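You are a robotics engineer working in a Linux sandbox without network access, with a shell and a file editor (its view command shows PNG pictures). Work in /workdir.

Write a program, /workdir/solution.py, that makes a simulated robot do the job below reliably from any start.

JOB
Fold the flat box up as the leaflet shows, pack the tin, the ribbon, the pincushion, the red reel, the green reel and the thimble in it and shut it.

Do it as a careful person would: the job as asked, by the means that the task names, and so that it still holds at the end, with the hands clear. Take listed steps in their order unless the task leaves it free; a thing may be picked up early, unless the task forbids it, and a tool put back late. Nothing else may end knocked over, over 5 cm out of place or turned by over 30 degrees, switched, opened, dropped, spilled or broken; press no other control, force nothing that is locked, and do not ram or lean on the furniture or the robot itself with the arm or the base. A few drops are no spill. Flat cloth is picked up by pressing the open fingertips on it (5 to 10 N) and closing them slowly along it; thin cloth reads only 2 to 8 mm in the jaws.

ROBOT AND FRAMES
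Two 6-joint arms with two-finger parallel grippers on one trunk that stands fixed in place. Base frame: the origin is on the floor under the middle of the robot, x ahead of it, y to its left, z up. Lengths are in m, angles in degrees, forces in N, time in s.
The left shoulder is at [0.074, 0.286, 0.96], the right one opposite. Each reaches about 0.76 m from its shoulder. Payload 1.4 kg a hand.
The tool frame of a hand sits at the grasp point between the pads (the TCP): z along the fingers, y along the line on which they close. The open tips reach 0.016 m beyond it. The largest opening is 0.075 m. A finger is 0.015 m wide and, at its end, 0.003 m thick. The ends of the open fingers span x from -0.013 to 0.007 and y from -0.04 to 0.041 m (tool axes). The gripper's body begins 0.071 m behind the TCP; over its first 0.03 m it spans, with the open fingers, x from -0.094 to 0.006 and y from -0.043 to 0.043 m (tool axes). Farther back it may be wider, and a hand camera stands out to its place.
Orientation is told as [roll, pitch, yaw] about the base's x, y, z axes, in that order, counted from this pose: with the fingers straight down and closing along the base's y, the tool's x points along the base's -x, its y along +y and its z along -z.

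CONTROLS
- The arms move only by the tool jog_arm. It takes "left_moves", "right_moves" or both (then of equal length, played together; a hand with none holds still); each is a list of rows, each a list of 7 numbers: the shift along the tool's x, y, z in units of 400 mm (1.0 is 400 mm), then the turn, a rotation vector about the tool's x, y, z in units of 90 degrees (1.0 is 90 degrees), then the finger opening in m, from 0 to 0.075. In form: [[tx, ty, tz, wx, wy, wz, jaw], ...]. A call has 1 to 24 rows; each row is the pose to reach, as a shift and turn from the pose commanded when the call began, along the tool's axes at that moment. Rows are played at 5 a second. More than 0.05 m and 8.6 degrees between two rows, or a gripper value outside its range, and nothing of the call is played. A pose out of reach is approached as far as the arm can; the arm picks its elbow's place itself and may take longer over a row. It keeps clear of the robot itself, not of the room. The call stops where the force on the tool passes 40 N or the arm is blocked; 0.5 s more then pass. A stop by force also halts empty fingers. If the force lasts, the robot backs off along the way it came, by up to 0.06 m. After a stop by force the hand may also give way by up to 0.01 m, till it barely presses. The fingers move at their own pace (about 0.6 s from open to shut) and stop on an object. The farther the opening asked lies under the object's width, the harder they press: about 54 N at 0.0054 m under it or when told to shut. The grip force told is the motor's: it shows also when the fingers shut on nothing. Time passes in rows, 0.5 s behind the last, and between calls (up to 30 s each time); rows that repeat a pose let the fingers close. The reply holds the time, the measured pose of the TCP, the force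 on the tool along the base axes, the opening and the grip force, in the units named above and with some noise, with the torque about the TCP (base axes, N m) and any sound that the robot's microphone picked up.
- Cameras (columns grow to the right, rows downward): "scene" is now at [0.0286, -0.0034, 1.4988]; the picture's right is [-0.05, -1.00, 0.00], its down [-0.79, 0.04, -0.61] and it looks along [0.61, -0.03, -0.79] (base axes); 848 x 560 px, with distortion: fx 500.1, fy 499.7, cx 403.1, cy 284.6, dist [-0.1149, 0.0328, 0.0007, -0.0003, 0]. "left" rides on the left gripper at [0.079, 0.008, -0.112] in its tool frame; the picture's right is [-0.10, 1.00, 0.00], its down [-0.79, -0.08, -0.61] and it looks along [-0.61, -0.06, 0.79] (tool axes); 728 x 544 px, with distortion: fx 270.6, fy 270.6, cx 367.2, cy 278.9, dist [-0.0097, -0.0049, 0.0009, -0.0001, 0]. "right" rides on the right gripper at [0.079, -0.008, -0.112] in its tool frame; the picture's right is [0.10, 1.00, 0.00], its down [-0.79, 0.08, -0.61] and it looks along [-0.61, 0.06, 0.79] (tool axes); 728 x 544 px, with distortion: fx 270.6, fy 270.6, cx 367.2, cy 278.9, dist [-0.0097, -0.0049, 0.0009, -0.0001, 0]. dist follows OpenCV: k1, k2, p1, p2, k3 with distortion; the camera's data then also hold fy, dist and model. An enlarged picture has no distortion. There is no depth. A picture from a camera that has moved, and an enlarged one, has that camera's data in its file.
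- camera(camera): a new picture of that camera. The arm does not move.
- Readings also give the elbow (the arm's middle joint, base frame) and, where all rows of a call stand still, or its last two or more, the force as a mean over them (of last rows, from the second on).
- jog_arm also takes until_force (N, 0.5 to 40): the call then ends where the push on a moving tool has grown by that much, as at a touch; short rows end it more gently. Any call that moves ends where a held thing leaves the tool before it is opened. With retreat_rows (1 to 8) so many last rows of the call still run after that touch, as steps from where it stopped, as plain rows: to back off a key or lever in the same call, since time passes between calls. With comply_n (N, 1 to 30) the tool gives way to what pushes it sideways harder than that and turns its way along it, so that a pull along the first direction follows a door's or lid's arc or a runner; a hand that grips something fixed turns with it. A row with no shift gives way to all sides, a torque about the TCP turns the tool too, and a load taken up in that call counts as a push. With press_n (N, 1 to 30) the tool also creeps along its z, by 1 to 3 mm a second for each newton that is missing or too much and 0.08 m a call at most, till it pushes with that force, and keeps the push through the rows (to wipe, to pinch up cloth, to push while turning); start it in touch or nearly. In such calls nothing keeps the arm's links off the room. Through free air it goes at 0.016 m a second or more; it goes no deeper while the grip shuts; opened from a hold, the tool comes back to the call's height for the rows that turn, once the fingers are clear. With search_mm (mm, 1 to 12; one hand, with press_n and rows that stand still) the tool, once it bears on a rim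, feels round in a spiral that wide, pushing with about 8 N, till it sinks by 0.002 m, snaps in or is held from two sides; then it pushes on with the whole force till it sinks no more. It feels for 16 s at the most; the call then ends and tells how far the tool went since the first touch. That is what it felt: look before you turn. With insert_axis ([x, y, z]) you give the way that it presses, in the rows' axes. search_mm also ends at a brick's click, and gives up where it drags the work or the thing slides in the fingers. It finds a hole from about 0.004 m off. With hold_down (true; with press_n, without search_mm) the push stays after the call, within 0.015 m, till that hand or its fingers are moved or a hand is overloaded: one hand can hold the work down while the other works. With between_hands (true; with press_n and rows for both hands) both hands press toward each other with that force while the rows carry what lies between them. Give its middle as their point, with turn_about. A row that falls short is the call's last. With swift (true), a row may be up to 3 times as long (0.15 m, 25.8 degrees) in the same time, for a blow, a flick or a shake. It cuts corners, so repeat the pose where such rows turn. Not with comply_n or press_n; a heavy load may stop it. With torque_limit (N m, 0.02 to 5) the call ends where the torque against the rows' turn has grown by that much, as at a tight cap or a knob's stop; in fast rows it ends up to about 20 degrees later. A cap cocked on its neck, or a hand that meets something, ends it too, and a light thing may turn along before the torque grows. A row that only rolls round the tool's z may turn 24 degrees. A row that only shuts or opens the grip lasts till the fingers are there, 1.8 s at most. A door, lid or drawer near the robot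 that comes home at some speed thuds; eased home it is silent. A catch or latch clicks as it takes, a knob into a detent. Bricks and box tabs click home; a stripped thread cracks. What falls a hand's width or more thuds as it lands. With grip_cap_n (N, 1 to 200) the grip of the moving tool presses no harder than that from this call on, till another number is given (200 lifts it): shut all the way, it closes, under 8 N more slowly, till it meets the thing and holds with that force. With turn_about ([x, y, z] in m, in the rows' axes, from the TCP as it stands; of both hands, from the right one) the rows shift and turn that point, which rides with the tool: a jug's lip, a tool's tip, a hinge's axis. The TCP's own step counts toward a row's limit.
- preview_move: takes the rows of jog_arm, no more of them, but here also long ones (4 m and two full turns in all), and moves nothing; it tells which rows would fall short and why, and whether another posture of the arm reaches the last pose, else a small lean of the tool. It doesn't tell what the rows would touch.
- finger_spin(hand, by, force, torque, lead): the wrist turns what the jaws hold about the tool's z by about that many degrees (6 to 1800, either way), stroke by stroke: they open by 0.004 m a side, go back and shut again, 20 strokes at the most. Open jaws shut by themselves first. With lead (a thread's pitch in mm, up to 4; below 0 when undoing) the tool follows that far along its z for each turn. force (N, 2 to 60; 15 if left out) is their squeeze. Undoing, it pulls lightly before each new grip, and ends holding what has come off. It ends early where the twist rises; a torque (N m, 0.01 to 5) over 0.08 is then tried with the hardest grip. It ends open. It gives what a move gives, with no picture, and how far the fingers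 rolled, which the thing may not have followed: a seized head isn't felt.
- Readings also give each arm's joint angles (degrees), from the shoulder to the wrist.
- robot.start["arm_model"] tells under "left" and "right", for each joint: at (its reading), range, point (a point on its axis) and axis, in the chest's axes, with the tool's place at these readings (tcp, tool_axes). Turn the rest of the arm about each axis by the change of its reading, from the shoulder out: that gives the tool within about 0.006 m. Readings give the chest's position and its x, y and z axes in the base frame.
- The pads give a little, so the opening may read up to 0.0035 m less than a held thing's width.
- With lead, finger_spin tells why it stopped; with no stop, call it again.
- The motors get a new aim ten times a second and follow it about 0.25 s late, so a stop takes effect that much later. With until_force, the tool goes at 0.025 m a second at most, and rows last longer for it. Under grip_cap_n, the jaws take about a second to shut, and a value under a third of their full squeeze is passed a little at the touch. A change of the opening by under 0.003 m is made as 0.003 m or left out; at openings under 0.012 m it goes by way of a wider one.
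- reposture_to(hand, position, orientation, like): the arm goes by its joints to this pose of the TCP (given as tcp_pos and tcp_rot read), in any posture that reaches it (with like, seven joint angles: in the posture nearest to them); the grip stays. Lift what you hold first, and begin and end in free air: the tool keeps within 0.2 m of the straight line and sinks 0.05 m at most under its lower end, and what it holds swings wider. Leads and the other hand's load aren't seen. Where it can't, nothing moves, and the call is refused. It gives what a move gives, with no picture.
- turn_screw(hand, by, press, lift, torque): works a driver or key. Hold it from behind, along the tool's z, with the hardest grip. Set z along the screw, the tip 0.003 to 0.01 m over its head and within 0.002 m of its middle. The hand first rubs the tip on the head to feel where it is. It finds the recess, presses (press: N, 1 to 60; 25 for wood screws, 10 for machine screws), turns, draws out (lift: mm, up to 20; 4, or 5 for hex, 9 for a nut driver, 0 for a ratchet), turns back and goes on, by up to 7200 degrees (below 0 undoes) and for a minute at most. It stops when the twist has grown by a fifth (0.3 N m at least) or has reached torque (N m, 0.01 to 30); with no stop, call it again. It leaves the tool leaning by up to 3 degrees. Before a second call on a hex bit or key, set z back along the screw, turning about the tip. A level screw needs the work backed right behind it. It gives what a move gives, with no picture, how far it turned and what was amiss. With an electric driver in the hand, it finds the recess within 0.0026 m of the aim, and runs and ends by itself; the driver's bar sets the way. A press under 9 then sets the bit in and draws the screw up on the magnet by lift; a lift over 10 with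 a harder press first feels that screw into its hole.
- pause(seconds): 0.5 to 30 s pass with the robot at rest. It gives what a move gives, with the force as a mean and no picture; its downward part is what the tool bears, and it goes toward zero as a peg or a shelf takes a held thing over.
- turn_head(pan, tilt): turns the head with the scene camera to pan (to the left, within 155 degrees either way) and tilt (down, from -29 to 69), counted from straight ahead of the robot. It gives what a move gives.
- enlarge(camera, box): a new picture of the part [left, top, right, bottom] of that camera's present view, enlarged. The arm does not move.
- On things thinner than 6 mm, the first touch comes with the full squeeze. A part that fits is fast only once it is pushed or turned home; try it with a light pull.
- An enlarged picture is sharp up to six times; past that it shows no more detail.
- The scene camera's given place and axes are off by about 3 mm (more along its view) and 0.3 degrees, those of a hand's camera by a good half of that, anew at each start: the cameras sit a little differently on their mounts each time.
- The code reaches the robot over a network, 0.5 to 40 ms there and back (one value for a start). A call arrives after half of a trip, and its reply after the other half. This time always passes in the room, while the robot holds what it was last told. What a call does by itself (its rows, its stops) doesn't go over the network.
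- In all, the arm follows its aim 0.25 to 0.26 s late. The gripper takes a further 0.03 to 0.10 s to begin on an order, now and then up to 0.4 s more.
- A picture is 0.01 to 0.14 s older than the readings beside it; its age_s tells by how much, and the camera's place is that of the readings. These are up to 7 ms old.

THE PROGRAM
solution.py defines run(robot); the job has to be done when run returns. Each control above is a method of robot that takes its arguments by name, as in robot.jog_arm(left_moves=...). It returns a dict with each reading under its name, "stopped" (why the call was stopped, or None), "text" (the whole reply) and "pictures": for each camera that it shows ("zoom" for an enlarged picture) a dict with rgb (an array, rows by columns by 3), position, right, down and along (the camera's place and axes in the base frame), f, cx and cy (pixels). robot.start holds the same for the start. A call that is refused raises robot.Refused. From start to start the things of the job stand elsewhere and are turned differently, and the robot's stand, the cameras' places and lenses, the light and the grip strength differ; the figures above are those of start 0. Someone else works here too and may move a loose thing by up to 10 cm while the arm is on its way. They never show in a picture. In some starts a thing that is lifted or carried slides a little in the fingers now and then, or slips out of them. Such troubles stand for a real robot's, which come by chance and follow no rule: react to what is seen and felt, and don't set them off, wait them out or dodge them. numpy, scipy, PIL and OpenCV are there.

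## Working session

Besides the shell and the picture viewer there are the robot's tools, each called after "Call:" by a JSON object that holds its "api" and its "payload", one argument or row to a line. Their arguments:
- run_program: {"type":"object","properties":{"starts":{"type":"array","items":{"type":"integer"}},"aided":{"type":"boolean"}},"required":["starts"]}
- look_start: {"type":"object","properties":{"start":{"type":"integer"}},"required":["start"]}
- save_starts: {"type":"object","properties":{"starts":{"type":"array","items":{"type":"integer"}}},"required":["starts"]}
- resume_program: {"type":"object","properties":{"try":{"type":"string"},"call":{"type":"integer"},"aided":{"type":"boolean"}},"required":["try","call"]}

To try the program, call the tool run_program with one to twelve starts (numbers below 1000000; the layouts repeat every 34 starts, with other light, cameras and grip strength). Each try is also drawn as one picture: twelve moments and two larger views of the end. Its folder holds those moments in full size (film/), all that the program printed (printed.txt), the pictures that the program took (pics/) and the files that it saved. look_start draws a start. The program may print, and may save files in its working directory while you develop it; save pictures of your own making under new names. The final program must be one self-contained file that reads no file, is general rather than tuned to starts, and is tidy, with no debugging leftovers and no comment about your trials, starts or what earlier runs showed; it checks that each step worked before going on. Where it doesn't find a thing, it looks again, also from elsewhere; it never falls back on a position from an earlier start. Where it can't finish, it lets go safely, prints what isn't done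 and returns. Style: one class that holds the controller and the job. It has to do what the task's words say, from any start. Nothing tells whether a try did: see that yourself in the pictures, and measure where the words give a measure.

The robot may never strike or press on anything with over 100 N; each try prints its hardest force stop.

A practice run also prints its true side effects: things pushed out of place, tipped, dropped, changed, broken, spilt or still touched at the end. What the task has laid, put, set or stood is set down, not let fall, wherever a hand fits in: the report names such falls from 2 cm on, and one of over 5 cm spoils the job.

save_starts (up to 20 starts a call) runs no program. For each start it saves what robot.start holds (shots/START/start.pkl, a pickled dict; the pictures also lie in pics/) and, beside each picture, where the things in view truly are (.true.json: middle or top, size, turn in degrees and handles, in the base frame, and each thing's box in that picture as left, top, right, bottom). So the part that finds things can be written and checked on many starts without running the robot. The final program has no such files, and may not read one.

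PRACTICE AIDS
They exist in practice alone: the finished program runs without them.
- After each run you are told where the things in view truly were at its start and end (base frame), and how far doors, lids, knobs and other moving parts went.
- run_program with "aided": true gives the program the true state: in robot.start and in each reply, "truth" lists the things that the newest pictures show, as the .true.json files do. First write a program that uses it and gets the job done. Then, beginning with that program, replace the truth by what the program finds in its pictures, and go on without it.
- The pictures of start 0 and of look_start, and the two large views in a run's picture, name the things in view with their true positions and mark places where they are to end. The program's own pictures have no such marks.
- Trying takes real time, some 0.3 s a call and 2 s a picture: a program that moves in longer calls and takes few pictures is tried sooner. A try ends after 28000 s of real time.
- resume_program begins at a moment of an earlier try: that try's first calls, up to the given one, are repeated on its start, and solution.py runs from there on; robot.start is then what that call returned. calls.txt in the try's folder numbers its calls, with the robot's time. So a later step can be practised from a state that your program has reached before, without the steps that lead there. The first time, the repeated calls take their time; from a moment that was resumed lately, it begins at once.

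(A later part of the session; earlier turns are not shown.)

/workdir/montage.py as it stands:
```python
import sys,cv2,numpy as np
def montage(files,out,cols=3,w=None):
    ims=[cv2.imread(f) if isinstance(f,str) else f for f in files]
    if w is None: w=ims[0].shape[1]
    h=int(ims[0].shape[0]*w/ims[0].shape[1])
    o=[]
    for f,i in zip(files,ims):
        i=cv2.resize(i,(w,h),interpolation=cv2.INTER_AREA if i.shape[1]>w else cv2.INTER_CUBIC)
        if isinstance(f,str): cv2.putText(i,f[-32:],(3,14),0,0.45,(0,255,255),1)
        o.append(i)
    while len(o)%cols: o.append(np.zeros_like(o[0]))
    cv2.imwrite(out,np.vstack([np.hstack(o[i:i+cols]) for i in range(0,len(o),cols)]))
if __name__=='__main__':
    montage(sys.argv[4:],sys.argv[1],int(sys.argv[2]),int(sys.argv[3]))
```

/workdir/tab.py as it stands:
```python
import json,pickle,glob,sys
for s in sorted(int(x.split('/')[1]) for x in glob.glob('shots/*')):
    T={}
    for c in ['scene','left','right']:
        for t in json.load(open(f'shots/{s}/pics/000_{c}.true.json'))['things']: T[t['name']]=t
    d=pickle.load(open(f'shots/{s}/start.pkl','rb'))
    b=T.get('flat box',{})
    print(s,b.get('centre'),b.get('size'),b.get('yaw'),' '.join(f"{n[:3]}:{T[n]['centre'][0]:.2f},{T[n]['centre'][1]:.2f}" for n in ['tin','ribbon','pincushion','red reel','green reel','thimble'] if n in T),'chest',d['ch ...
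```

```bash
cd /workdir; ls runs/002_start0 runs/002_start0/*/; cat runs/002_start0/printed.txt | cut -c1-400; cat runs/002_start0/calls.txt; python3 -c "
import cv2,glob
for f in sorted(glob.glob('runs/002_start0/pics/*.png')): print(f,cv2.imread(f).shape)"; cat runs/002_start0/pics/001*.json
```

```text
runs/002_start0:
calls.txt
film
film.png
pics
printed.txt
solution.py

runs/002_start0/film/:
00_0s.png
01_0s.png
02_0s.png
03_3s.png
04_3s.png
05_3s.png
06_3s.png
07_3s.png
08_3s.png
09_3s.png
10_3s.png
11_3s.png

runs/002_start0/pics/:
000_left.json
000_left.png
000_right.json
000_right.png
000_scene.json
000_scene.png
001_zoom.json
001_zoom.png
002_zoom.json
002_zoom.png
003_zoom.json
003_zoom.png
004_zoom.json
004_zoom.png
005_zoom.json
005_zoom.png
006_zoom.json
006_zoom.png
009_scene.json
009_scene.png
010_zoom.json
010_zoom.png
3.14 times; it has an f, cx and cy of its own
every row is in reach
clock: 2.7
left_tcp_pos: [0.2661, 0.4469, 0.9509]
left_tcp_rot: [0.6, 0.3, 1.4]
left_contact_force: [-3.0, -1.6, -1.8]
left_moment: [-0.02, 0.04, 0.06]
left_grip_width: 0.075
left_finger_force: 0.0
left_joint angles: [-30.2, 4.4, 0.0, 106.7, 68.9, 90.7, -28.8]
left_elbow: [0.0948, 0.32, 1.2231]
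right_tcp_pos: [0.2178, -0.5069, 0.9892]
right_tcp_rot: [-0.5, 0.1, -0.5]
right_contact_force: [-0.5, -0.7, 0.6]
right_moment: [-0.02, 0.02, -0.03]
right_grip_width: 0.075
right_finger_force: 0.0
right_joint angles: [-45.5, 3.5, 0.0, 98.9, 77.3, 90.4, -45.0]
right_elbow: [0.0851, -0.326, 1.224]
left joints allow a turn about the tool's z of: [90.0, -160.0]
chest position: [0.0, 0.0001, 0.9601]
chest axes: [[1.0, 0.0, 0.0], [0.0, 1.0, 0.0], [0.0, 0.0, 1.0]]
head pan, tilt: [-2.6, 52.5] dict_keys(['stopped', 'text', 'clock', 'left_tcp_pos', 'left_tcp_rot', 'left_contact_force', 'left_moment', 'left_grip_width', 'left_finger_force', 'left_joint angles', 'left_elbow', 'right_tcp_pos', 'right_tcp_rot', 'right_contact_force', 'right_moment', 'right_grip_width', 'right_finger_force', 'right_joint angles', 'right_elbow', "left joints allow a turn about the 
taken [{'name': 'flat box', 'centre': [0.498, 0.106, 0.741], 'size': [0.173, 0.133, 0.003], 'yaw': 1.0, 'tilt': 0, 'foot_top_z': [0.74, 0.743]}, {'name': 'tin', 'centre': [0.68, -0.237, 0.75], 'size': [0.048, 0.048, 0.02], 'yaw': -122.0, 'tilt': 0, 'foot_top_z': [0.74, 0.76]}, {'name': 'flat box inside', 'top': [0.498, 0.108, 0.743], 'size': [0.146, 0.096], 'yaw': 1.0}, {'name': 'ribbon', 'centre'
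1 0.1 s enlarge
2 0.1 s enlarge
3 0.1 s enlarge
4 0.1 s enlarge
5 0.1 s enlarge
6 0.2 s enlarge
7 0.2 s preview_move
8 2.7 s jog_arm
9 2.7 s camera
10 2.7 s enlarge
runs/002_start0/pics/000_left.png (544, 728, 3)
runs/002_start0/pics/000_right.png (544, 728, 3)
runs/002_start0/pics/000_scene.png (560, 848, 3)
runs/002_start0/pics/001_zoom.png (565, 848, 3)
runs/002_start0/pics/002_zoom.png (565, 848, 3)
runs/002_start0/pics/003_zoom.png (565, 848, 3)
runs/002_start0/pics/004_zoom.png (565, 848, 3)
runs/002_start0/pics/005_zoom.png (565, 848, 3)
runs/002_start0/pics/006_zoom.png (565, 848, 3)
runs/002_start0/pics/009_scene.png (560, 848, 3)
runs/002_start0/pics/010_zoom.png (565, 848, 3)
{"position": [0.0286, -0.0034, 1.4988], "right": [-0.0458, -0.999, 0.0], "down": [-0.792, 0.0363, -0.6094], "along": [0.6088, -0.0279, -0.7929], "f": 1568.0, "cx": 753.5, "cy": 736.8, "age_s": 0.096}
```

View /workdir/runs/002_start0/film.png

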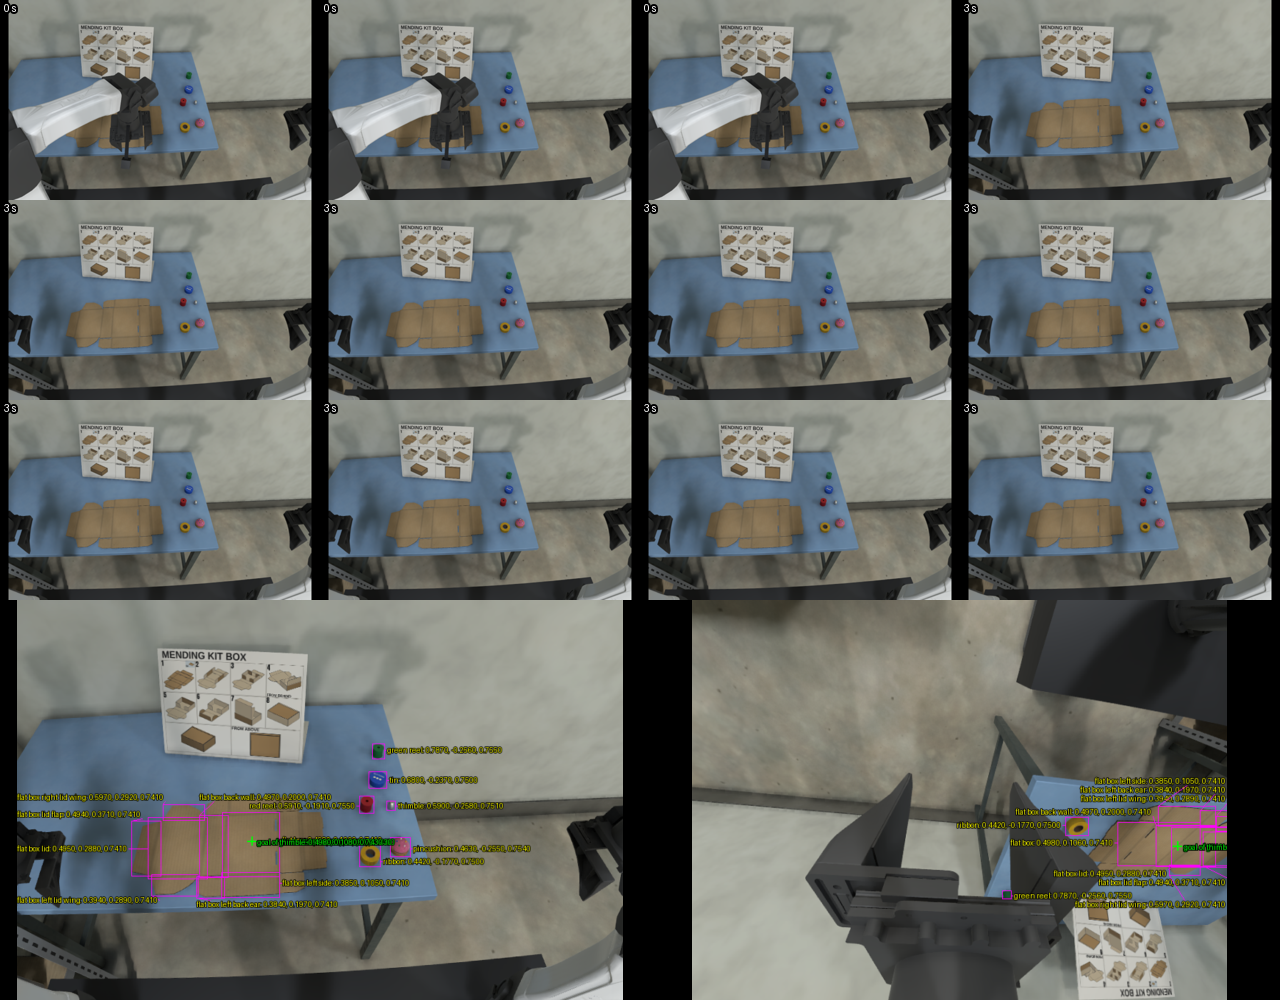

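```bash
cd /workdir; python3 montage.py tmp/m1.png 2 848 runs/002_start0/pics/00{2,3,4,5,6}_zoom.png runs/002_start0/pics/010_zoom.png
```

```text
(no output)
```

View /workdir/tmp/m1.png

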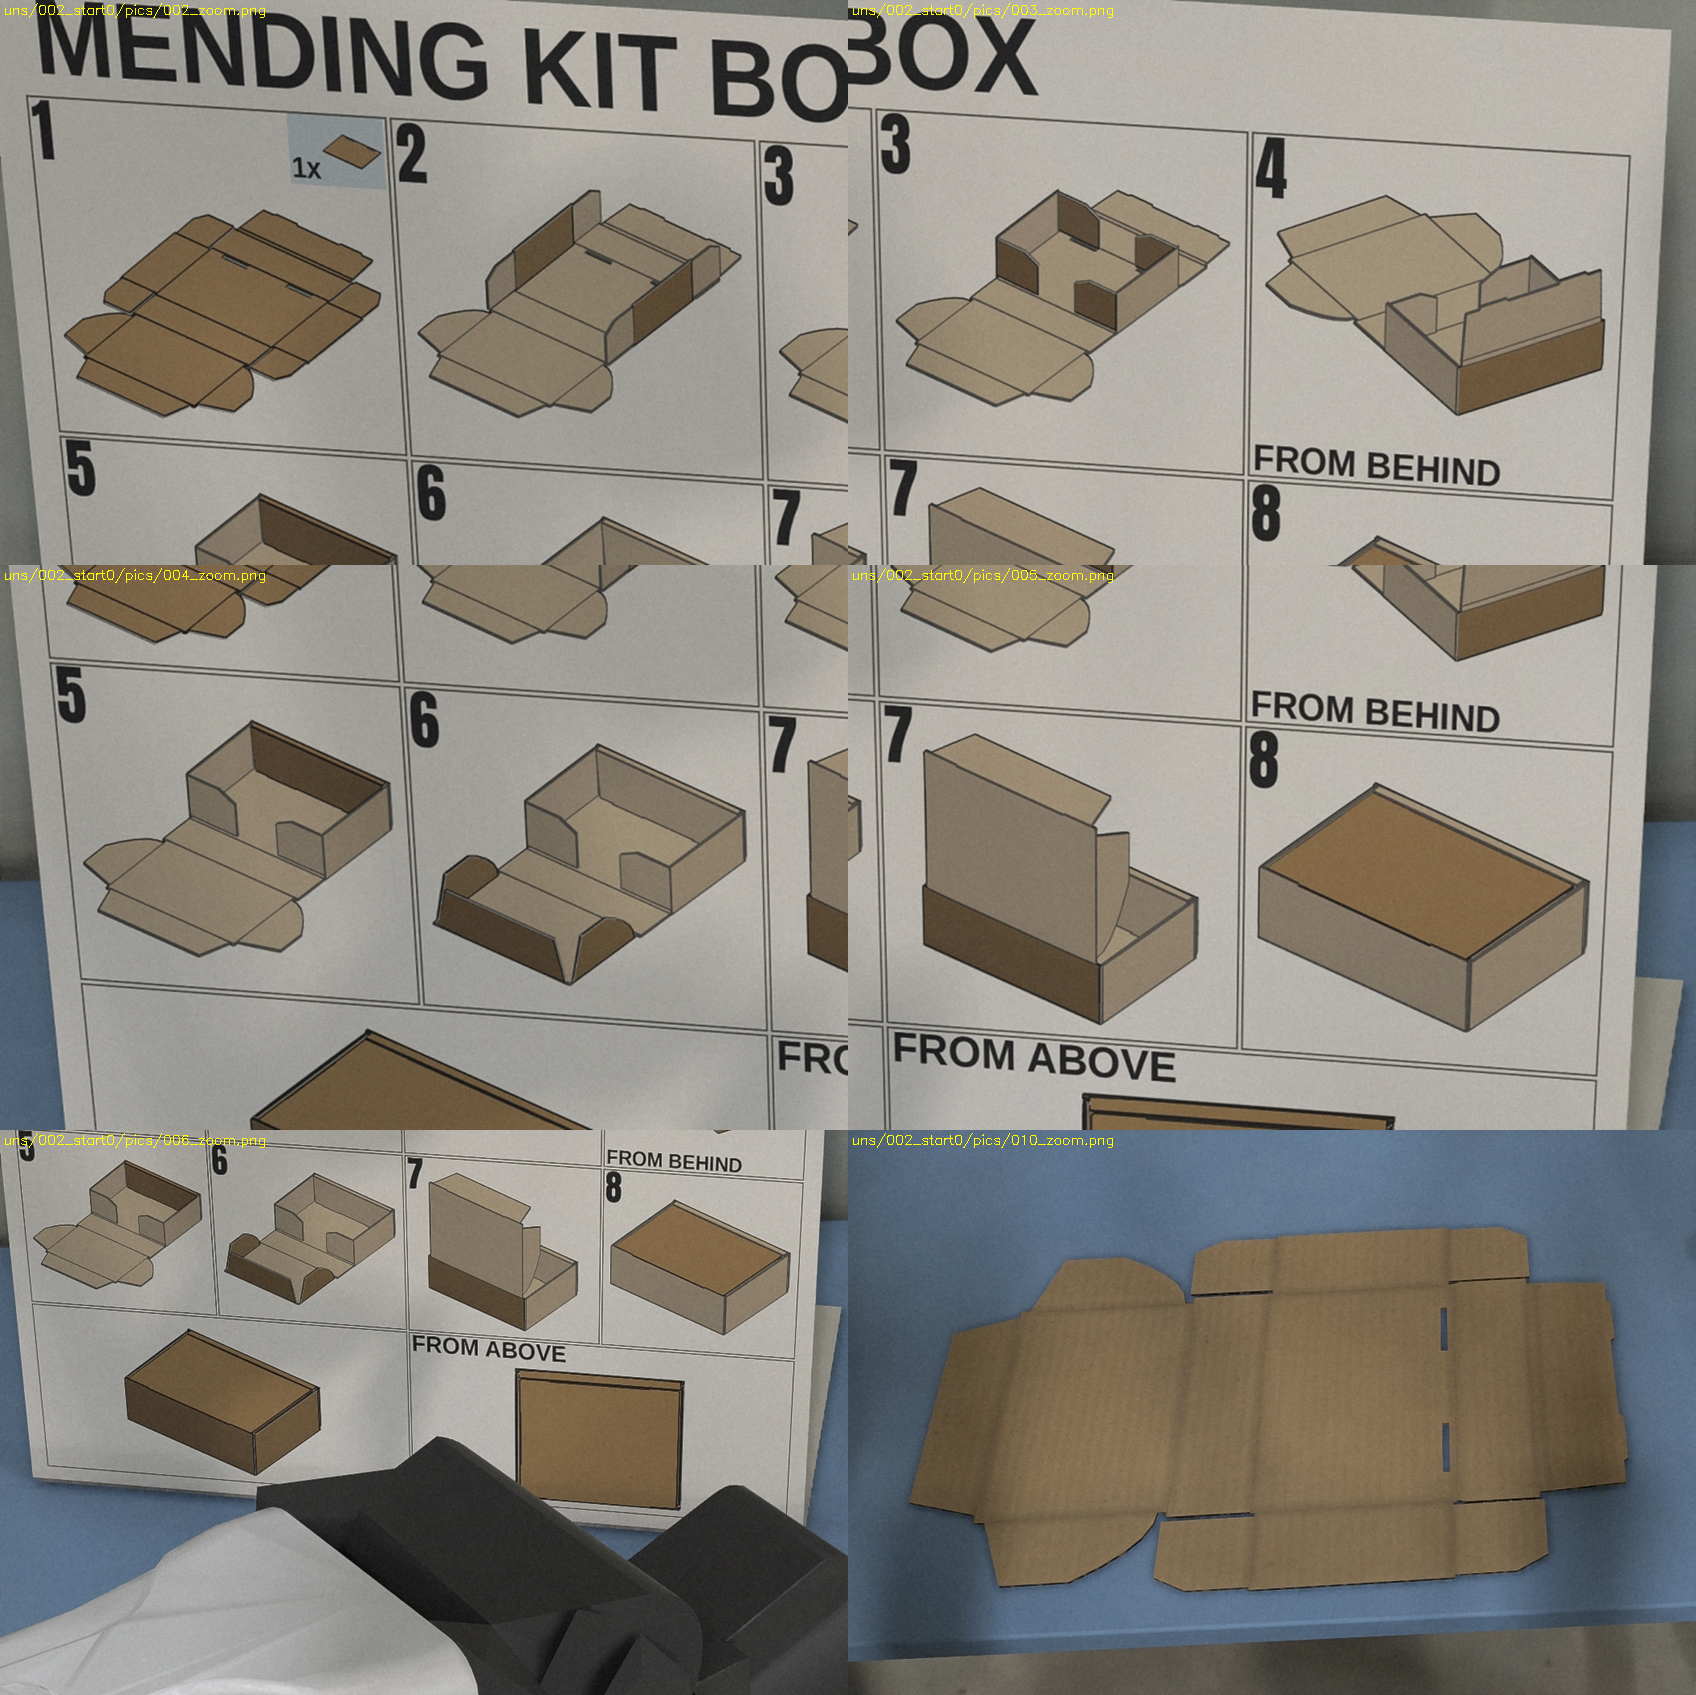

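Call:
{"api": "save_starts", "payload": {
  "starts": [34,35,36,37,38,39,40,41,42,43,44,45,46,47,48,49,50,51,52,53]
}}

```text
shots/34: start.pkl, pics/000_scene.true.json, pics/000_right.true.json, pics/000_left.true.json
shots/35: start.pkl, pics/000_scene.true.json, pics/000_right.true.json, pics/000_left.true.json
shots/36: start.pkl, pics/000_scene.true.json, pics/000_right.true.json, pics/000_left.true.json
shots/37: start.pkl, pics/000_scene.true.json, pics/000_right.true.json, pics/000_left.true.json
shots/38: start.pkl, pics/000_scene.true.json, pics/000_right.true.json, pics/000_left.true.json
shots/39: start.pkl, pics/000_scene.true.json, pics/000_right.true.json, pics/000_left.true.json
shots/40: start.pkl, pics/000_scene.true.json, pics/000_right.true.json, pics/000_left.true.json
shots/41: start.pkl, pics/000_scene.true.json, pics/000_right.true.json, pics/000_left.true.json
shots/42: start.pkl, pics/000_scene.true.json, pics/000_right.true.json, pics/000_left.true.json
shots/43: start.pkl, pics/000_scene.true.json, pics/000_right.true.json, pics/000_left.true.json
shots/44: start.pkl, pics/000_scene.true.json, pics/000_right.true.json, pics/000_left.true.json
shots/45: start.pkl, pics/000_scene.true.json, pics/000_right.true.json, pics/000_left.true.json
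shots/46: start.pkl, pics/000_scene.true.json, pics/000_right.true.json, pics/000_left.true.json
shots/47: start.pkl, pics/000_scene.true.json, pics/000_right.true.json, pics/000_left.true.json
shots/48: start.pkl, pics/000_scene.true.json, pics/000_right.true.json, pics/000_left.true.json
shots/49: start.pkl, pics/000_scene.true.json, pics/000_right.true.json, pics/000_left.true.json
shots/50: start.pkl, pics/000_scene.true.json, pics/000_right.true.json, pics/000_left.true.json
shots/51: start.pkl, pics/000_scene.true.json, pics/000_right.true.json, pics/000_left.true.json
shots/52: start.pkl, pics/000_scene.true.json, pics/000_right.true.json, pics/000_left.true.json
shots/53: start.pkl, pics/000_scene.true.json, pics/000_right.true.json, pics/000_left.true.json
```

```bash
cd /workdir; cat > geo.py <<'E'
import json,glob,numpy as np,collections
acc=collections.defaultdict(list)
for s in sorted(int(x.split('/')[1]) for x in glob.glob('shots/*')):
    T={}
    for c in ['scene','left','right']:
        for t in json.load(open(f'shots/{s}/pics/000_{c}.true.json'))['things']: T[t['name']]=t
    b=T['flat box']; c=np.array(b['centre']); y=b['yaw']
    if y>90:y-=180
    # refine yaw
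    a=np.radians(y);R=np.array([[np.cos(a),-np.sin(a),0],[np.sin(a),np.cos(a),0],[0,0,1]])
    if s>=34 and s<42: print(s,c,y,T.get('tin',{}).get('centre'))
    for n,t in T.items():
        if 'pivot' in t:
            acc[n].append(np.r_[R.T@(np.array(t['centre'])-c),R.T@(np.array(t['pivot'])-c),R.T@np.array(t['axis']),R.T@(np.array(t['handles'][0])-c) if 'handles' in t else [0,0,0],t['now']])
np.set_printoptions(precision=1,suppress=True,linewidth=200)
for n,v in acc.items():
    v=np.array(v);m=v.mean(0)
    print(f'{n[9:]:18s}',len(v),'c',m[:2]*1000,'piv',m[3:6]*1000,'ax',m[6:9],'h',m[9:11]*1000,'sd',v.std(0)[[3,4,12]]*1000)
E
python3 geo.py; python3 tab.py | cut -c1-60 | tail -20
```

```text
34 [0.498 0.106 0.741] 1.0 [0.68, -0.237, 0.75]
35 [0.425 0.167 0.741] -37.0 [0.568, -0.176, 0.75]
36 [0.399 0.187 0.741] -29.0 [0.414, -0.072, 0.75]
37 [0.461 0.24  0.741] 45.0 [0.564, -0.054, 0.75]
38 [0.366 0.056 0.741] 6.0 [0.439, -0.204, 0.75]
39 [0.407 0.174 0.741] -27.0 [0.518, -0.027, 0.75]
40 [0.442 0.18  0.741] -13.0 [0.577, -0.158, 0.75]
41 [0.314 0.131 0.741] -22.0 [0.335, -0.104, 0.75]
left front ear     37 c [-113.1  -92.4] piv [-113.8  -63.     0. ] ax [-1.  0.  0.] h [-102.5 -115.1] sd [0.4 0.6 0. ]
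left side          40 c [-101.7    0.2] piv [-77.8   0.2   0. ] ax [0.  0.9 0. ] h [0. 0.] sd [37.7  0.5  0. ]
left back ear      38 c [-101.   83.] piv [-101.7   56.8    0. ] ax [ 0.9 -0.   0. ] h [-91.6 103.4] sd [50.7 28.3  0. ]
front wall         38 c [ -0.1 -93.2] piv [ -0.1 -66.4   0. ] ax [-1.  0.  0.] h [0. 0.] sd [0.4 0.3 0. ]
wall top           35 c [  -0.1 -123. ] piv [  -0.1 -119.5    0. ] ax [-1.  0.  0.] h [0. 0.] sd [0.7 0.4 0. ]
inner wall         32 c [  -0.1 -152.4] piv [  -0.  -126.3    0. ] ax [-1. -0.  0.] h [  -0.1 -170.6] sd [0.7 0.4 0. ]
left lid wing      19 c [-80.1 145.8] piv [-64.6 143.4   0. ] ax [0.  0.8 0. ] h [-93.7 156. ] sd [ 50.  111.4   0. ]
back wall          38 c [ 0.1 83.5] piv [ 0.1 59.6  0. ] ax [ 0.9 -0.   0. ] h [0. 0.] sd [ 0.6 29.7  0. ]
right front ear    13 c [113.2 -92.6] piv [113.7 -63.3   0. ] ax [-1. -0.  0.] h [ 108.6 -115.1] sd [0.5 0.6 0. ]
right side         14 c [113.2  -0. ] piv [86.5 -0.   0. ] ax [-0. -1.  0.] h [0. 0.] sd [0.3 0.6 0. ]
lid                8 c [ 0.5 90.9] piv [ 0.5 59.8  0. ] ax [ 0.5 -0.   0. ] h [0. 0.] sd [  0.4 103.6   0. ]
right back ear     3 c [-38.2 -30.5] piv [-38.1 -21.    0. ] ax [-0.3 -0.   0. ] h [-36.4 -38. ] sd [108.   58.9   0. ]
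lid flap           4 c [0.2 0.3] piv [0.4 0.3 0. ] ax [ 0. -0.  0.] h [0.  0.3] sd [  1.1 243.1   0. ]
right lid wing     2 c [-102.4 -183.7] piv [ -82.4 -180.5    0. ] ax [0. 1. 0.] h [-119.3 -196.3] sd [0. 0. 0.]
34 [0.498, 0.106, 0.741] [0.173, 0.133, 0.003] 1.0 tin:0.68,
35 [0.425, 0.167, 0.741] [0.173, 0.133, 0.003] -37.0 tin:0.5
36 [0.399, 0.187, 0.741] [0.173, 0.133, 0.003] -29.0 tin:0.4
37 [0.461, 0.24, 0.741] [0.173, 0.133, 0.003] 45.0 tin:0.56,
38 [0.366, 0.056, 0.741] [0.173, 0.133, 0.003] 6.0 tin:0.44,
39 [0.407, 0.174, 0.741] [0.173, 0.133, 0.003] -27.0 tin:0.5
40 [0.442, 0.18, 0.741] [0.173, 0.133, 0.003] -13.0 tin:0.58
41 [0.314, 0.131, 0.741] [0.173, 0.133, 0.003] -22.0 tin:0.3
42 [0.423, 0.067, 0.741] [0.173, 0.133, 0.003] 0.0 tin:0.37,
43 [0.342, 0.133, 0.741] [0.173, 0.133, 0.003] 21.0 tin:0.54
44 [0.382, 0.175, 0.741] [0.173, 0.133, 0.003] -12.0 tin:0.6
45 [0.438, 0.22, 0.741] [0.173, 0.133, 0.003] -23.0 tin:0.61
46 [0.418, 0.2, 0.741] [0.173, 0.133, 0.003] 18.0 tin:0.55,-
47 [0.478, 0.24, 0.741] [0.173, 0.133, 0.003] 47.0 tin:0.44,
48 [0.336, 0.217, 0.741] [0.173, 0.133, 0.003] 138.0 tin:0.2
49 [0.41, 0.162, 0.741] [0.173, 0.133, 0.003] 17.0 tin:0.52,
50 [0.52, 0.267, 0.741] [0.173, 0.133, 0.003] 23.0 tin:0.32,
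51 [0.357, 0.23, 0.741] [0.173, 0.133, 0.003] 51.0 tin:0.41,
52 [0.461, 0.174, 0.741] [0.173, 0.133, 0.003] 27.0 tin:0.49
53 [0.356, 0.097, 0.741] [0.173, 0.133, 0.003] -3.0 tin:0.46
```

```bash
cd /workdir; sed -i 's/    if y>90:y-=180//' geo.py; python3 geo.py | tail -14
cat > solution.py <<'E'
import numpy as np, pickle
def run(robot):
    rows=[[0,0.1*i,0,0,0,0,0.075] for i in range(1,11)]
    r=robot.jog_arm(left_moves=rows)
    for x in (150,290):
        for y in (270,345):
            r=robot.enlarge(camera='scene',box=[x,y,x+160,y+85])
            print([t['name'] for t in r['truth']])
    r=robot.turn_head(pan=15,tilt=55)
    print(r['pictures'].keys())
    r=robot.camera(camera='scene')
    r=robot.camera(camera='left')
    r=robot.enlarge(camera='right',box=[140,150,580,500])
    r=robot.turn_head(pan=-60,tilt=45)
    r=robot.camera(camera='scene')
    r=robot.enlarge(camera='scene',box=[300,200,550,420])
E
```

```text
left front ear     37 c [-113.1  -92.4] piv [-113.8  -63.     0. ] ax [-1.  0.  0.] h [-102.5 -115.1] sd [0.4 0.6 0. ]
left side          40 c [-113.1    0.3] piv [-86.4   0.2   0. ] ax [0. 1. 0.] h [0. 0.] sd [0.4 0.5 0. ]
left back ear      38 c [-112.8   92.7] piv [-113.6   63.4    0. ] ax [ 1. -0.  0.] h [-102.3  115.5] sd [0.5 0.7 0. ]
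front wall         38 c [ -0.1 -93.2] piv [ -0.1 -66.4   0. ] ax [-1.  0.  0.] h [0. 0.] sd [0.4 0.3 0. ]
wall top           35 c [  -0.1 -123. ] piv [  -0.1 -119.5    0. ] ax [-1.  0.  0.] h [0. 0.] sd [0.7 0.4 0. ]
inner wall         32 c [  -0.1 -152.4] piv [  -0.  -126.3    0. ] ax [-1. -0.  0.] h [  -0.1 -170.6] sd [0.7 0.4 0. ]
left lid wing      19 c [-101.3  184.8] piv [-81.7 181.5   0. ] ax [0. 1. 0.] h [-118.7  197.6] sd [1.1 0.5 0. ]
back wall          38 c [ 0.2 93.3] piv [ 0.2 66.6  0. ] ax [ 1. -0.  0.] h [0. 0.] sd [0.6 0.4 0. ]
right front ear    13 c [113.2 -92.6] piv [113.7 -63.3   0. ] ax [-1. -0.  0.] h [ 108.6 -115.1] sd [0.5 0.6 0. ]
right side         14 c [113.2  -0. ] piv [86.5 -0.   0. ] ax [-0. -1.  0.] h [0. 0.] sd [0.3 0.6 0. ]
lid                8 c [  1.  181.5] piv [  0.4 119.6   0. ] ax [ 1. -0.  0.] h [0. 0.] sd [0.4 0.2 0. ]
right back ear     3 c [113.6  91.8] piv [114.5  62.5   0. ] ax [ 1. -0.  0.] h [109.5 114.8] sd [0.  0.2 0. ]
lid flap           4 c [  1.3 265. ] piv [  1.1 243.1   0. ] ax [ 1. -0.  0.] h [  1.2 279.9] sd [0.4 0.3 0. ]
right lid wing     2 c [102.4 183.7] piv [ 82.4 180.5   0. ] ax [-0. -1.  0.] h [119.3 196.3] sd [0. 0. 0.]
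```

Call:
{"api": "run_program", "payload": {
  "starts": [0]
}}

```text
start 0: the program crashed; ended at 3 s after 2 calls; force stops 0; side effects: none; picture: runs/004_start0/film.png
truly, at the start (base frame, m): flat box middle [0.498, 0.106, 0.741], turned 1.0 degrees; tin middle [0.68, -0.237, 0.75], turned -122.0 degrees; flat box inside top [0.498, 0.108, 0.743], turned 1.0 degrees; ribbon middle [0.442, -0.177, 0.75], turned -116.0 degrees; pincushion middle [0.463, -0.255, 0.754], turned -79.0 degrees; red reel middle [0.591, -0.191, 0.755], turned -8.0 degrees; green reel middle [0.787, -0.256, 0.755], turned 93.0 degrees; thimble middle [0.59, -0.258, 0.751], turned 76.0 degrees; flat box left front ear middle [0.386, 0.012, 0.741], turned to -0.0 degrees (shut 90.0, open 0.0); flat box left side middle [0.385, 0.105, 0.741], turned to -0.0 degrees (shut 90.0, open 0.0); flat box left back ear middle [0.384, 0.197, 0.741], turned to 0.0 degrees (shut 90.0, open 0.0); flat box front wall middle [0.499, 0.013, 0.741], turned to -0.0 degrees (shut 90.0, open 0.0); flat box wall top middle [0.5, -0.017, 0.741], turned to -0.0 degrees (shut 90.0, open 0.0); flat box inner wall middle [0.5, -0.046, 0.741], turned to -0.0 degrees (shut 90.0, open 0.0); flat box left lid wing middle [0.394, 0.289, 0.741], turned to 0.0 degrees (shut 90.0, open 0.0); flat box back wall middle [0.497, 0.2, 0.741], turned to -0.0 degrees (shut 90.0, open 0.0)
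truly, at the end (base frame, m): flat box middle [0.498, 0.106, 0.741], turned 1.0 degrees; tin middle [0.68, -0.237, 0.75], turned -122.0 degrees; flat box inside top [0.498, 0.108, 0.743], turned 1.0 degrees; ribbon middle [0.442, -0.177, 0.75], turned -116.0 degrees; pincushion middle [0.463, -0.255, 0.754], turned -79.0 degrees; red reel middle [0.591, -0.191, 0.755], turned -8.0 degrees; green reel middle [0.787, -0.256, 0.755], turned 93.0 degrees; thimble middle [0.59, -0.258, 0.751], turned 76.0 degrees; flat box left lid wing middle [0.394, 0.289, 0.741], turned to 0.0 degrees (shut 90.0, open 0.0); flat box lid flap middle [0.494, 0.371, 0.741], turned to 0.0 degrees (shut 90.0, open 0.0); flat box left back ear middle [0.384, 0.197, 0.741], turned to 0.0 degrees (shut 90.0, open 0.0); flat box lid middle [0.495, 0.288, 0.741], turned to -0.0 degrees (shut 90.0, open 0.0); flat box back wall middle [0.497, 0.2, 0.741], turned to -0.0 degrees (shut 90.0, open 0.0); flat box left side middle [0.385, 0.105, 0.741], turned to -0.0 degrees (shut 90.0, open 0.0); flat box right lid wing middle [0.597, 0.292, 0.741], turned to 0.0 degrees (shut 90.0, open 0.0)
truly, parts that move: flat box left front ear turns from 90 (shut) to 0 (open) degrees: -0 at the start, -0 to -0 on the way, -0 at the end; flat box left side turns from 90 (shut) to 0 (open) degrees: -0 at the start, -0 to -0 on the way, -0 at the end; flat box left back ear turns from 90 (shut) to 0 (open) degrees: 0 at the start, 0 to 0 on the way, 0 at the end; flat box front wall turns from 90 (shut) to 0 (open) degrees: -0 at the start, -0 to -0 on the way, -0 at the end; flat box wall top turns from 90 (shut) to 0 (open) degrees: -0 at the start, -0 to -0 on the way, -0 at the end; flat box inner wall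 turns from 90 (shut) to 0 (open) degrees: -0 at the start, -0 to -0 on the way, -0 at the end; flat box left lid wing turns from 90 (shut) to 0 (open) degrees: 0 at the start, 0 to 0 on the way, 0 at the end; flat box back wall turns from 90 (shut) to 0 (open) degrees: -0 at the start, -0 to -0 on the way, -0 at the end
Traceback (most recent call last):
  File "solution.py", line 8, in run
    print([t['name'] for t in r['truth']])
                              ~^^^^^^^^^
KeyError: 'truth'
```

```bash
cd /workdir; cat > lib0.py <<'E'
import numpy as np, pickle, cv2, time
from scipy.spatial.transform import Rotation as Rot
np.set_printoptions(precision=4,suppress=True,linewidth=200)
R0=np.diag([-1.,1,-1])
def rpy(r,p,y): return Rot.from_euler('xyz',[r,p,y],degrees=True).as_matrix()@R0
def to_rpy(R): return Rot.from_matrix(R@R0).as_euler('xyz',degrees=True)
def rotv(v): return Rot.from_rotvec(v).as_matrix()
def logr(R): return Rot.from_matrix(R).as_rotvec()
def Rz(d): return rotv([0,0,np.radians(d)])
def Ry(d): return rotv([0,np.radians(d),0])
def Rx(d): return rotv([np.radians(d),0,0])
def pose(p,R):
    T=np.eye(4);T[:3,:3]=R;T[:3,3]=p;return T
def blend(A,B,s): return pose(A[:3,3]+s*(B[:3,3]-A[:3,3]),A[:3,:3]@rotv(s*logr(A[:3,:3].T@B[:3,:3])))
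class Bot:
    def __init__(s,robot):
        s.r=robot;s.st=dict(robot.start);s.log=[]
        s.cmd={h:s.read(h) for h in('left','right')}
        s.jaw={h:0.075 for h in('left','right')}
    def read(s,h): return pose(s.st[h+'_tcp_pos'],rpy(*s.st[h+'_tcp_rot']))
    def call(s,name,**k):
        r=getattr(s.r,name)(**k); s.st.update({a:b for a,b in r.items()}); return r
    def rows(s,h,Ts,jaws):
        C=s.cmd[h];o=[]
        for T,j in zip(Ts,jaws):
            D=np.linalg.inv(C)@T
            o.append([*map(float,D[:3,3]/0.4),*map(float,logr(D[:3,:3])/(np.pi/2)),float(j)])
        return o
    def line(s,A,B,step=0.04,turn=8):
        n=max(1,int(np.ceil(max(np.linalg.norm(B[:3,3]-A[:3,3])/step,np.degrees(np.linalg.norm(logr(A[:3,:3].T@B[:3,:3])))/turn))))
        return [blend(A,B,(i+1)/n) for i in range(n)]
    def play(s,h,Ts,jaw=None,**k):
        if jaw is not None: s.jaw[h]=jaw
        for i in range(0,len(Ts),18):
            P=Ts[i:i+18]
            r=s.call('jog_arm',**{h+'_moves':s.rows(h,P,[s.jaw[h]]*len(P))},**k)
            s.cmd[h]=P[-1]
            if r['stopped']:
                print('STOP',h,r['stopped']); s.cmd[h]=s.read(h); break
        return r
    def go(s,h,T,jaw=None,step=0.04,turn=8,hold=0,**k):
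        Ts=s.line(s.cmd[h],T,step,turn)
        return s.play(h,Ts+[Ts[-1]]*hold,jaw,**k)
    def err(s,h):
        M=s.read(h);C=s.cmd[h]
        return np.round((M[:3,3]-C[:3,3])*1000,1),np.round(np.degrees(logr(M[:3,:3]@C[:3,:3].T)),1)
    def pic(s,cam,box=None,tag=None):
        r=s.call('camera',camera=cam) if box is None else s.call('enlarge',camera=cam,box=[float(x) for x in box])
        p=r['pictures'][cam if box is None else 'zoom']
        s.log.append(dict(cam=cam,tag=tag,pic=p,truth=r.get('truth'),st={k:v for k,v in s.st.items() if k not in('pictures','truth','text')},cmd=dict(s.cmd)))
        return p
    def save(s): pickle.dump(s.log,open('log.pkl','wb'))
E
cat > exp.py <<'E'
def run(robot):
    b=Bot(robot)
    b.go('left',pose([0.27,0.45,0.95],rpy(0,0,0)))
    for x in (150,290):
        for y in (270,345):
            b.pic('scene',[x,y,x+160,y+85],'outline')
    b.pic('right',[140,150,580,500],'grip')
    b.call('turn_head',pan=-60,tilt=45)
    b.pic('scene',None,'side')
    b.call('turn_head',pan=5,tilt=55)
    for h,sg in(('left',1),('right',-1)):
        for p,o in [([0.40,0.12,0.93],(0,0,0)),([0.42,0.15,0.90],(0,20,0)),([0.42,0.15,0.90],(0,0,-40*sg)),([0.45,0.15,0.88],(0,0,-90*sg)),([0.45,0.1+0.05*sg,0.88],(-30*sg,0,-40*sg)),([0.40,0.12,0.88],(0,-20,0)),([0.40,0.12,0.88],(0,0,30*sg)),([0.36,0.12,0.85],(0,0,0)),([0.40,0.12,0.93],(0,0,0))]:
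            if h=='right': p=[p[0]-0.03,p[1]-0.1,p[2]]
            b.go(h,pose(p,rpy(*o)))
            print(h,p,o,*b.err(h),b.st[h+'_contact_force'],b.st[h+'_joint angles'])
            b.pic(h,None,'cal')
        b.pic('scene',None,'hand')
        b.go(h,pose([0.27,0.45*sg,0.95],rpy(0,0,0)))
    b.save()
E
cat lib0.py exp.py > solution.py
```

```text
(no output)
```

Call:
{"api": "run_program", "payload": {
  "starts": [0],
  "aided": true
}}

```text
start 0: the program ran to its end; ended at 43 s after 49 calls; force stops 0; side effects: none; picture: runs/005_start0/film.png
truly, at the start (base frame, m): flat box middle [0.498, 0.106, 0.741], turned 1.0 degrees; tin middle [0.68, -0.237, 0.75], turned -122.0 degrees; flat box inside top [0.498, 0.108, 0.743], turned 1.0 degrees; ribbon middle [0.442, -0.177, 0.75], turned -116.0 degrees; pincushion middle [0.463, -0.255, 0.754], turned -79.0 degrees; red reel middle [0.591, -0.191, 0.755], turned -8.0 degrees; green reel middle [0.787, -0.256, 0.755], turned 93.0 degrees; thimble middle [0.59, -0.258, 0.751], turned 76.0 degrees; flat box left front ear middle [0.386, 0.012, 0.741], turned to -0.0 degrees (shut 90.0, open 0.0); flat box left side middle [0.385, 0.105, 0.741], turned to -0.0 degrees (shut 90.0, open 0.0); flat box left back ear middle [0.384, 0.197, 0.741], turned to 0.0 degrees (shut 90.0, open 0.0); flat box front wall middle [0.499, 0.013, 0.741], turned to -0.0 degrees (shut 90.0, open 0.0); flat box wall top middle [0.5, -0.017, 0.741], turned to -0.0 degrees (shut 90.0, open 0.0); flat box inner wall middle [0.5, -0.046, 0.741], turned to -0.0 degrees (shut 90.0, open 0.0); flat box left lid wing middle [0.394, 0.289, 0.741], turned to 0.0 degrees (shut 90.0, open 0.0); flat box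 back wall middle [0.497, 0.2, 0.741], turned to -0.0 degrees (shut 90.0, open 0.0)
truly, at the end (base frame, m): flat box middle [0.498, 0.106, 0.741], turned 1.0 degrees; tin middle [0.68, -0.237, 0.75], turned -122.0 degrees; flat box inside top [0.498, 0.108, 0.743], turned 1.0 degrees; ribbon middle [0.442, -0.177, 0.75], turned -116.0 degrees; pincushion middle [0.463, -0.255, 0.754], turned -79.0 degrees; red reel middle [0.591, -0.191, 0.755], turned -8.0 degrees; green reel middle [0.787, -0.256, 0.755], turned 93.0 degrees; thimble middle [0.59, -0.258, 0.751], turned 76.0 degrees; flat box left lid wing middle [0.394, 0.289, 0.741], turned to 0.0 degrees (shut 90.0, open 0.0); flat box lid flap middle [0.494, 0.371, 0.741], turned to 0.0 degrees (shut 90.0, open 0.0); flat box left back ear middle [0.384, 0.197, 0.741], turned to 0.0 degrees (shut 90.0, open 0.0); flat box lid middle [0.495, 0.288, 0.741], turned to -0.0 degrees (shut 90.0, open 0.0); flat box back wall middle [0.497, 0.2, 0.741], turned to -0.0 degrees (shut 90.0, open 0.0); flat box left side middle [0.385, 0.105, 0.741], turned to -0.0 degrees (shut 90.0, open 0.0); flat box right lid wing middle [0.597, 0.292, 0.741], turned to 0.0 degrees (shut 90.0, open 0.0)
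truly, parts that move: flat box left front ear turns from 90 (shut) to 0 (open) degrees: -0 at the start, -0 to -0 on the way, -0 at the end; flat box left side turns from 90 (shut) to 0 (open) degrees: -0 at the start, -0 to -0 on the way, -0 at the end; flat box left back ear turns from 90 (shut) to 0 (open) degrees: 0 at the start, 0 to 0 on the way, 0 at the end; flat box front wall turns from 90 (shut) to 0 (open) degrees: -0 at the start, -0 to -0 on the way, -0 at the end; flat box wall top turns from 90 (shut) to 0 (open) degrees: -0 at the start, -0 to -0 on the way, -0 at the end; flat box inner wall turns from 90 (shut) to 0 (open) degrees: -0 at the start, -0 to -0 on the way, -0 at the end; flat box left lid wing turns from 90 (shut) to 0 (open) degrees: 0 at the start, 0 to 0 on the way, 0 at the end; flat box back wall turns from 90 (shut) to 0 (open) degrees: -0 at the start, -0 to -0 on the way, -0 at the end
4.0, 0.0, 71.1, 73.2, 90.2, 23.5]
left [0.42, 0.15, 0.9] (0, 20, 0) [ -7.5 -10.6  13.8] [  0.7 -10.3   0.6] [-6.1, 2.4, -1.6] [20.9, 47.1, 0.0, 55.8, 86.4, 87.1, 21.3]
left [0.42, 0.15, 0.9] (0, 0, -40) [-10.1 -12.6   6.4] [-0.1 -7.2  1.4] [5.7, -2.5, 0.1] [27.6, 30.1, 0.0, 82.6, 60.9, 93.4, -11.1]
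left [0.45, 0.15, 0.88] (0, 0, -90) [ -6.8 -12.6  25.2] [-1.3 -9.2  2.8] [-0.1, -0.3, 1.7] [29.6, 30.2, 0.0, 83.8, 57.4, 93.7, -57.9]
left [0.45, 0.15000000000000002, 0.88] (-30, 0, -40) [-5.2 -8.4 20.1] [  1.1 -10.9  -1.9] [-8.5, 1.7, -2.1] [16.1, 47.5, 0.0, 57.5, 78.5, 67.1, -28.5]
left [0.4, 0.12, 0.88] (0, -20, 0) [-10.7 -14.5   1.8] [-0.1 -6.1 -2.8] [4.3, -2.2, 0.4] [33.2, 15.6, 0.0, 110.5, 31.0, 103.0, 27.8]
left [0.4, 0.12, 0.88] (0, 0, 30) [ -4.5 -11.1  11. ] [  0.6 -10.9  -1.8] [-4.8, 1.7, -1.5] [26.7, 23.9, 0.0, 95.1, 51.4, 95.3, 54.4]
left [0.36, 0.12, 0.85] (0, 0, 0) [  1.9 -12.4  11.8] [-0.3 -9.3  2.4] [0.3, -1.2, 1.1] [30.9, 23.9, 0.0, 102.0, 46.0, 94.7, 32.9]
left [0.4, 0.12, 0.93] (0, 0, 0) [ -8.9 -18.   10.2] [ -1.1 -11.4   0.5] [-4.1, 1.5, -0.7] [29.7, 24.1, 0.0, 83.4, 62.0, 94.7, 29.7]
right [0.37, 0.01999999999999999, 0.93] (0, 0, 0) [2.7 2.9 2.8] [ 1.5 -1.   0.8] [-6.5, -5.9, -2.5] [42.0, 51.7, 0.0, 40.7, 86.0, 89.5, 41.2]
right [0.39, 0.04999999999999999, 0.9] (0, 20, 0) [-20.  -29.4  35. ] [  1.1 -20.3   0.2] [0.1, -0.5, 0.3] [42.0, 51.7, 0.0, 40.1, 87.2, 89.4, 41.6]
right [0.39, 0.04999999999999999, 0.9] (0, 0, 40) [-25.1 -31.7  18.9] [ -1.  -17.   -1.9] [5.6, 5.8, 0.7] [50.3, 39.7, 0.0, 64.7, 65.6, 103.8, 11.0]
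right [0.42000000000000004, 0.04999999999999999, 0.88] (0, 0, 90) [-17.7 -32.8  48.5] [  1.2 -19.4  -2.6] [-2.3, -3.3, -0.1] [51.2, 40.6, 0.0, 63.6, 62.7, 104.6, -37.8]
right [0.42000000000000004, -0.05, 0.88] (30, 0, 40) [-12.7 -33.8  30.4] [ -2.2 -19.5   1.6] [6.6, 1.9, 1.7] [26.3, 33.3, 0.0, 77.4, 61.2, 71.6, -17.4]
right [0.37, 0.01999999999999999, 0.88] (0, -20, 0) [-13.9 -27.7  26.4] [  0.5 -18.8   1.7] [1.5, 0.6, 1.6] [52.0, 16.6, 0.0, 106.5, 29.5, 118.6, 43.2]
right [0.37, 0.01999999999999999, 0.88] (0, 0, -30) [-10.9 -31.3  26.2] [ -0.4 -21.7   1.7] [-4.0, -3.3, -1.2] [44.4, 21.7, 0.0, 95.6, 46.9, 105.0, 70.6]
right [0.32999999999999996, 0.01999999999999999, 0.85] (0, 0, 0) [  2.5 -27.3  23.2] [  1.2 -19.9  -2.6] [1.2, -1.0, 1.4] [48.3, 24.7, 0.0, 98.4, 42.8, 104.2, 49.1]
right [0.37, 0.01999999999999999, 0.93] (0, 0, 0) [-29.9 -25.6   7.6] [ -0.2 -19.1  -0.5] [-1.0, -0.1, -2.3] [47.8, 24.6, 0.0, 83.5, 59.1, 104.2, 46.6]
```

```bash
cd /workdir; ls runs/005_start0; cat > rect.py <<'E'
exec(open('lib0.py').read())
def project(p,P):
    d=(P-p['position'])@np.array([p['right'],p['down'],p['along']]).T
    x=d[...,0]/d[...,2];y=d[...,1]/d[...,2]
    if 'dist' in p and p['dist'] is not None:
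        k1,k2,p1,p2,k3=p['dist'];r=x*x+y*y;g=1+k1*r+k2*r*r+k3*r**3
        x,y=x*g+2*p1*x*y+p2*(r+2*x*x),y*g+p1*(r+2*y*y)+2*p2*x*y
    return np.stack([p['f']*x+p['cx'],p.get('fy',p['f'])*y+p['cy']],-1)
if __name__=='__main__':
    L=pickle.load(open('runs/005_start0/log.pkl','rb'))
    res=0.00025
    X,Y=np.meshgrid(np.arange(0.16,-0.16,-res),np.arange(0.31,-0.2,-res),indexing='ij')
    P=np.stack([X,Y,X*0],-1)@Rz(1.1).T+[0.498,0.106,0.7428]
    out=np.zeros(X.shape+(3,),np.uint8)
    for l in L:
        if l['tag']=='outline':
            uv=project(l['pic'],P).astype(np.float32);h,w=l['pic']['rgb'].shape[:2]
            m=(uv[...,0]>1)&(uv[...,0]<w-2)&(uv[...,1]>1)&(uv[...,1]<h-2)
            out[m]=cv2.remap(l['pic']['rgb'],uv[...,0],uv[...,1],cv2.INTER_CUBIC)[m]
    cv2.imwrite('tmp/rect.png',np.clip(out[...,::-1]*1.4,0,255))
    m=cv2.GaussianBlur(out[...,0].astype(np.float32)-out[...,2],(0,0),1)>5
    cs,_=cv2.findContours(m.astype(np.uint8),cv2.RETR_CCOMP,cv2.CHAIN_APPROX_NONE)
    for c in sorted(cs,key=len)[::-1][:3]:
        a=cv2.approxPolyDP(c,2.5,True)[:,0]
        print([(round(160-v*.25,1),round(310-u*.25,1)) for u,v in a.tolist()])
E
python3 rect.py;  python3 montage.py tmp/m1.png 2 848 runs/005_start0/pics/006_zoom.png runs/005_start0/pics/008_scene.png runs/005_start0/pics/011_left.png runs/005_start0/pics/028_scene.png
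```

```text
calls.txt
film
film.png
log.pkl
pics
printed.txt
solution.py
[(76.8, -176.5), (78.2, -165.0), (80.2, -120.5), (83.8, -119.8), (85.2, -121.8), (87.5, -122.2), (124.0, -122.0), (134.2, -102.2), (134.0, -64.0), (136.0, -62.0), (136.2, -49.0), (135.8, 64.5), (133.8, 66.0), (134.2, 103.8), (124.0, 124.2), (86.2, 124.2), (84.8, 119.2), (85.5, 111.2), (84.8, 82.0), (85.5, 77.8), (84.8, 66.0), (83.8, 65.5), (82.8, 68.8), (83.0, 121.0), (79.5, 121.8), (78.5, 123.0), (79.5, 127.5), (89.0, 130.2), (95.8, 134.8), (104.8, 144.2), (114.5, 159.0), (123.5, 177.8), (123.5, 219.8), (79.0, 238.0), (78.5, 244.0), (74.0, 244.8), (73.0, 246.0), (61.5, 289.0), (-69.0, 289.0), (-71.8, 283.5), (-81.5, 245.8), (-86.0, 244.8), (-87.8, 243.0), (-87.8, 237.8), (-129.2, 220.8), (-131.5, 218.8), (-131.8, 177.2), (-130.8, 174.0), (-123.5, 159.8), (-114.2, 145.0), (-104.2, 134.2), (-96.0, 129.0), (-88.0, 127.2), (-87.5, 122.5), (-90.5, 121.8), (-91.5, 120.0), (-91.0, 68.5), (-92.8, 65.2), (-93.8, 66.0), (-94.0, 124.5), (-131.2, 124.5), (-133.5, 121.8), (-142.2, 103.8), (-142.2, 66.2), (-144.2, 64.0), (-144.0, -62.8), (-142.2, -64.0), (-142.2, -102.5), (-134.8, -117.5), (-131.2, -122.0), (-94.0, -122.0), (-93.2, -119.0), (-88.8, -120.2), (-86.0, -175.2), (-85.2, -176.2), (-70.5, -176.5), (-66.8, -179.5), (-36.2, -179.5), (-33.0, -176.5), (24.5, -176.5), (28.8, -179.5), (59.0, -179.5), (62.2, -176.5)]
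[(-34.2, -57.5), (-34.8, -61.2), (-68.0, -61.5), (-69.8, -60.8), (-69.8, -57.2), (-66.5, -56.5), (-36.8, -56.5)]
[(60.8, -57.8), (60.8, -60.8), (57.0, -61.5), (26.2, -61.2), (25.5, -59.8), (26.0, -56.8), (54.8, -56.5), (59.8, -56.8)][ WARN:0@0.785] global loadsave.cpp:1063 imwrite_ Unsupported depth image for selected encoder is fallbacked to CV_8U.
[ WARN:0@0.044] global loadsave.cpp:275 findDecoder imread_('runs/005_start0/pics/028_scene.png'): can't open/read file: check file path/integrity
Traceback (most recent call last):
  File "/workdir/montage.py", line 14, in <module>
    montage(sys.argv[4:],sys.argv[1],int(sys.argv[2]),int(sys.argv[3]))
    ~~~~~~~^^^^^^^^^^^^^^^^^^^^^^^^^^^^^^^^^^^^^^^^^^^^^^^^^^^^^^^^^^^^
  File "/workdir/montage.py", line 8, in montage
    i=cv2.resize(i,(w,h),interpolation=cv2.INTER_AREA if i.shape[1]>w else cv2.INTER_CUBIC)
                                                         ^^^^^^^
AttributeError: 'NoneType' object has no attribute 'shape'
```

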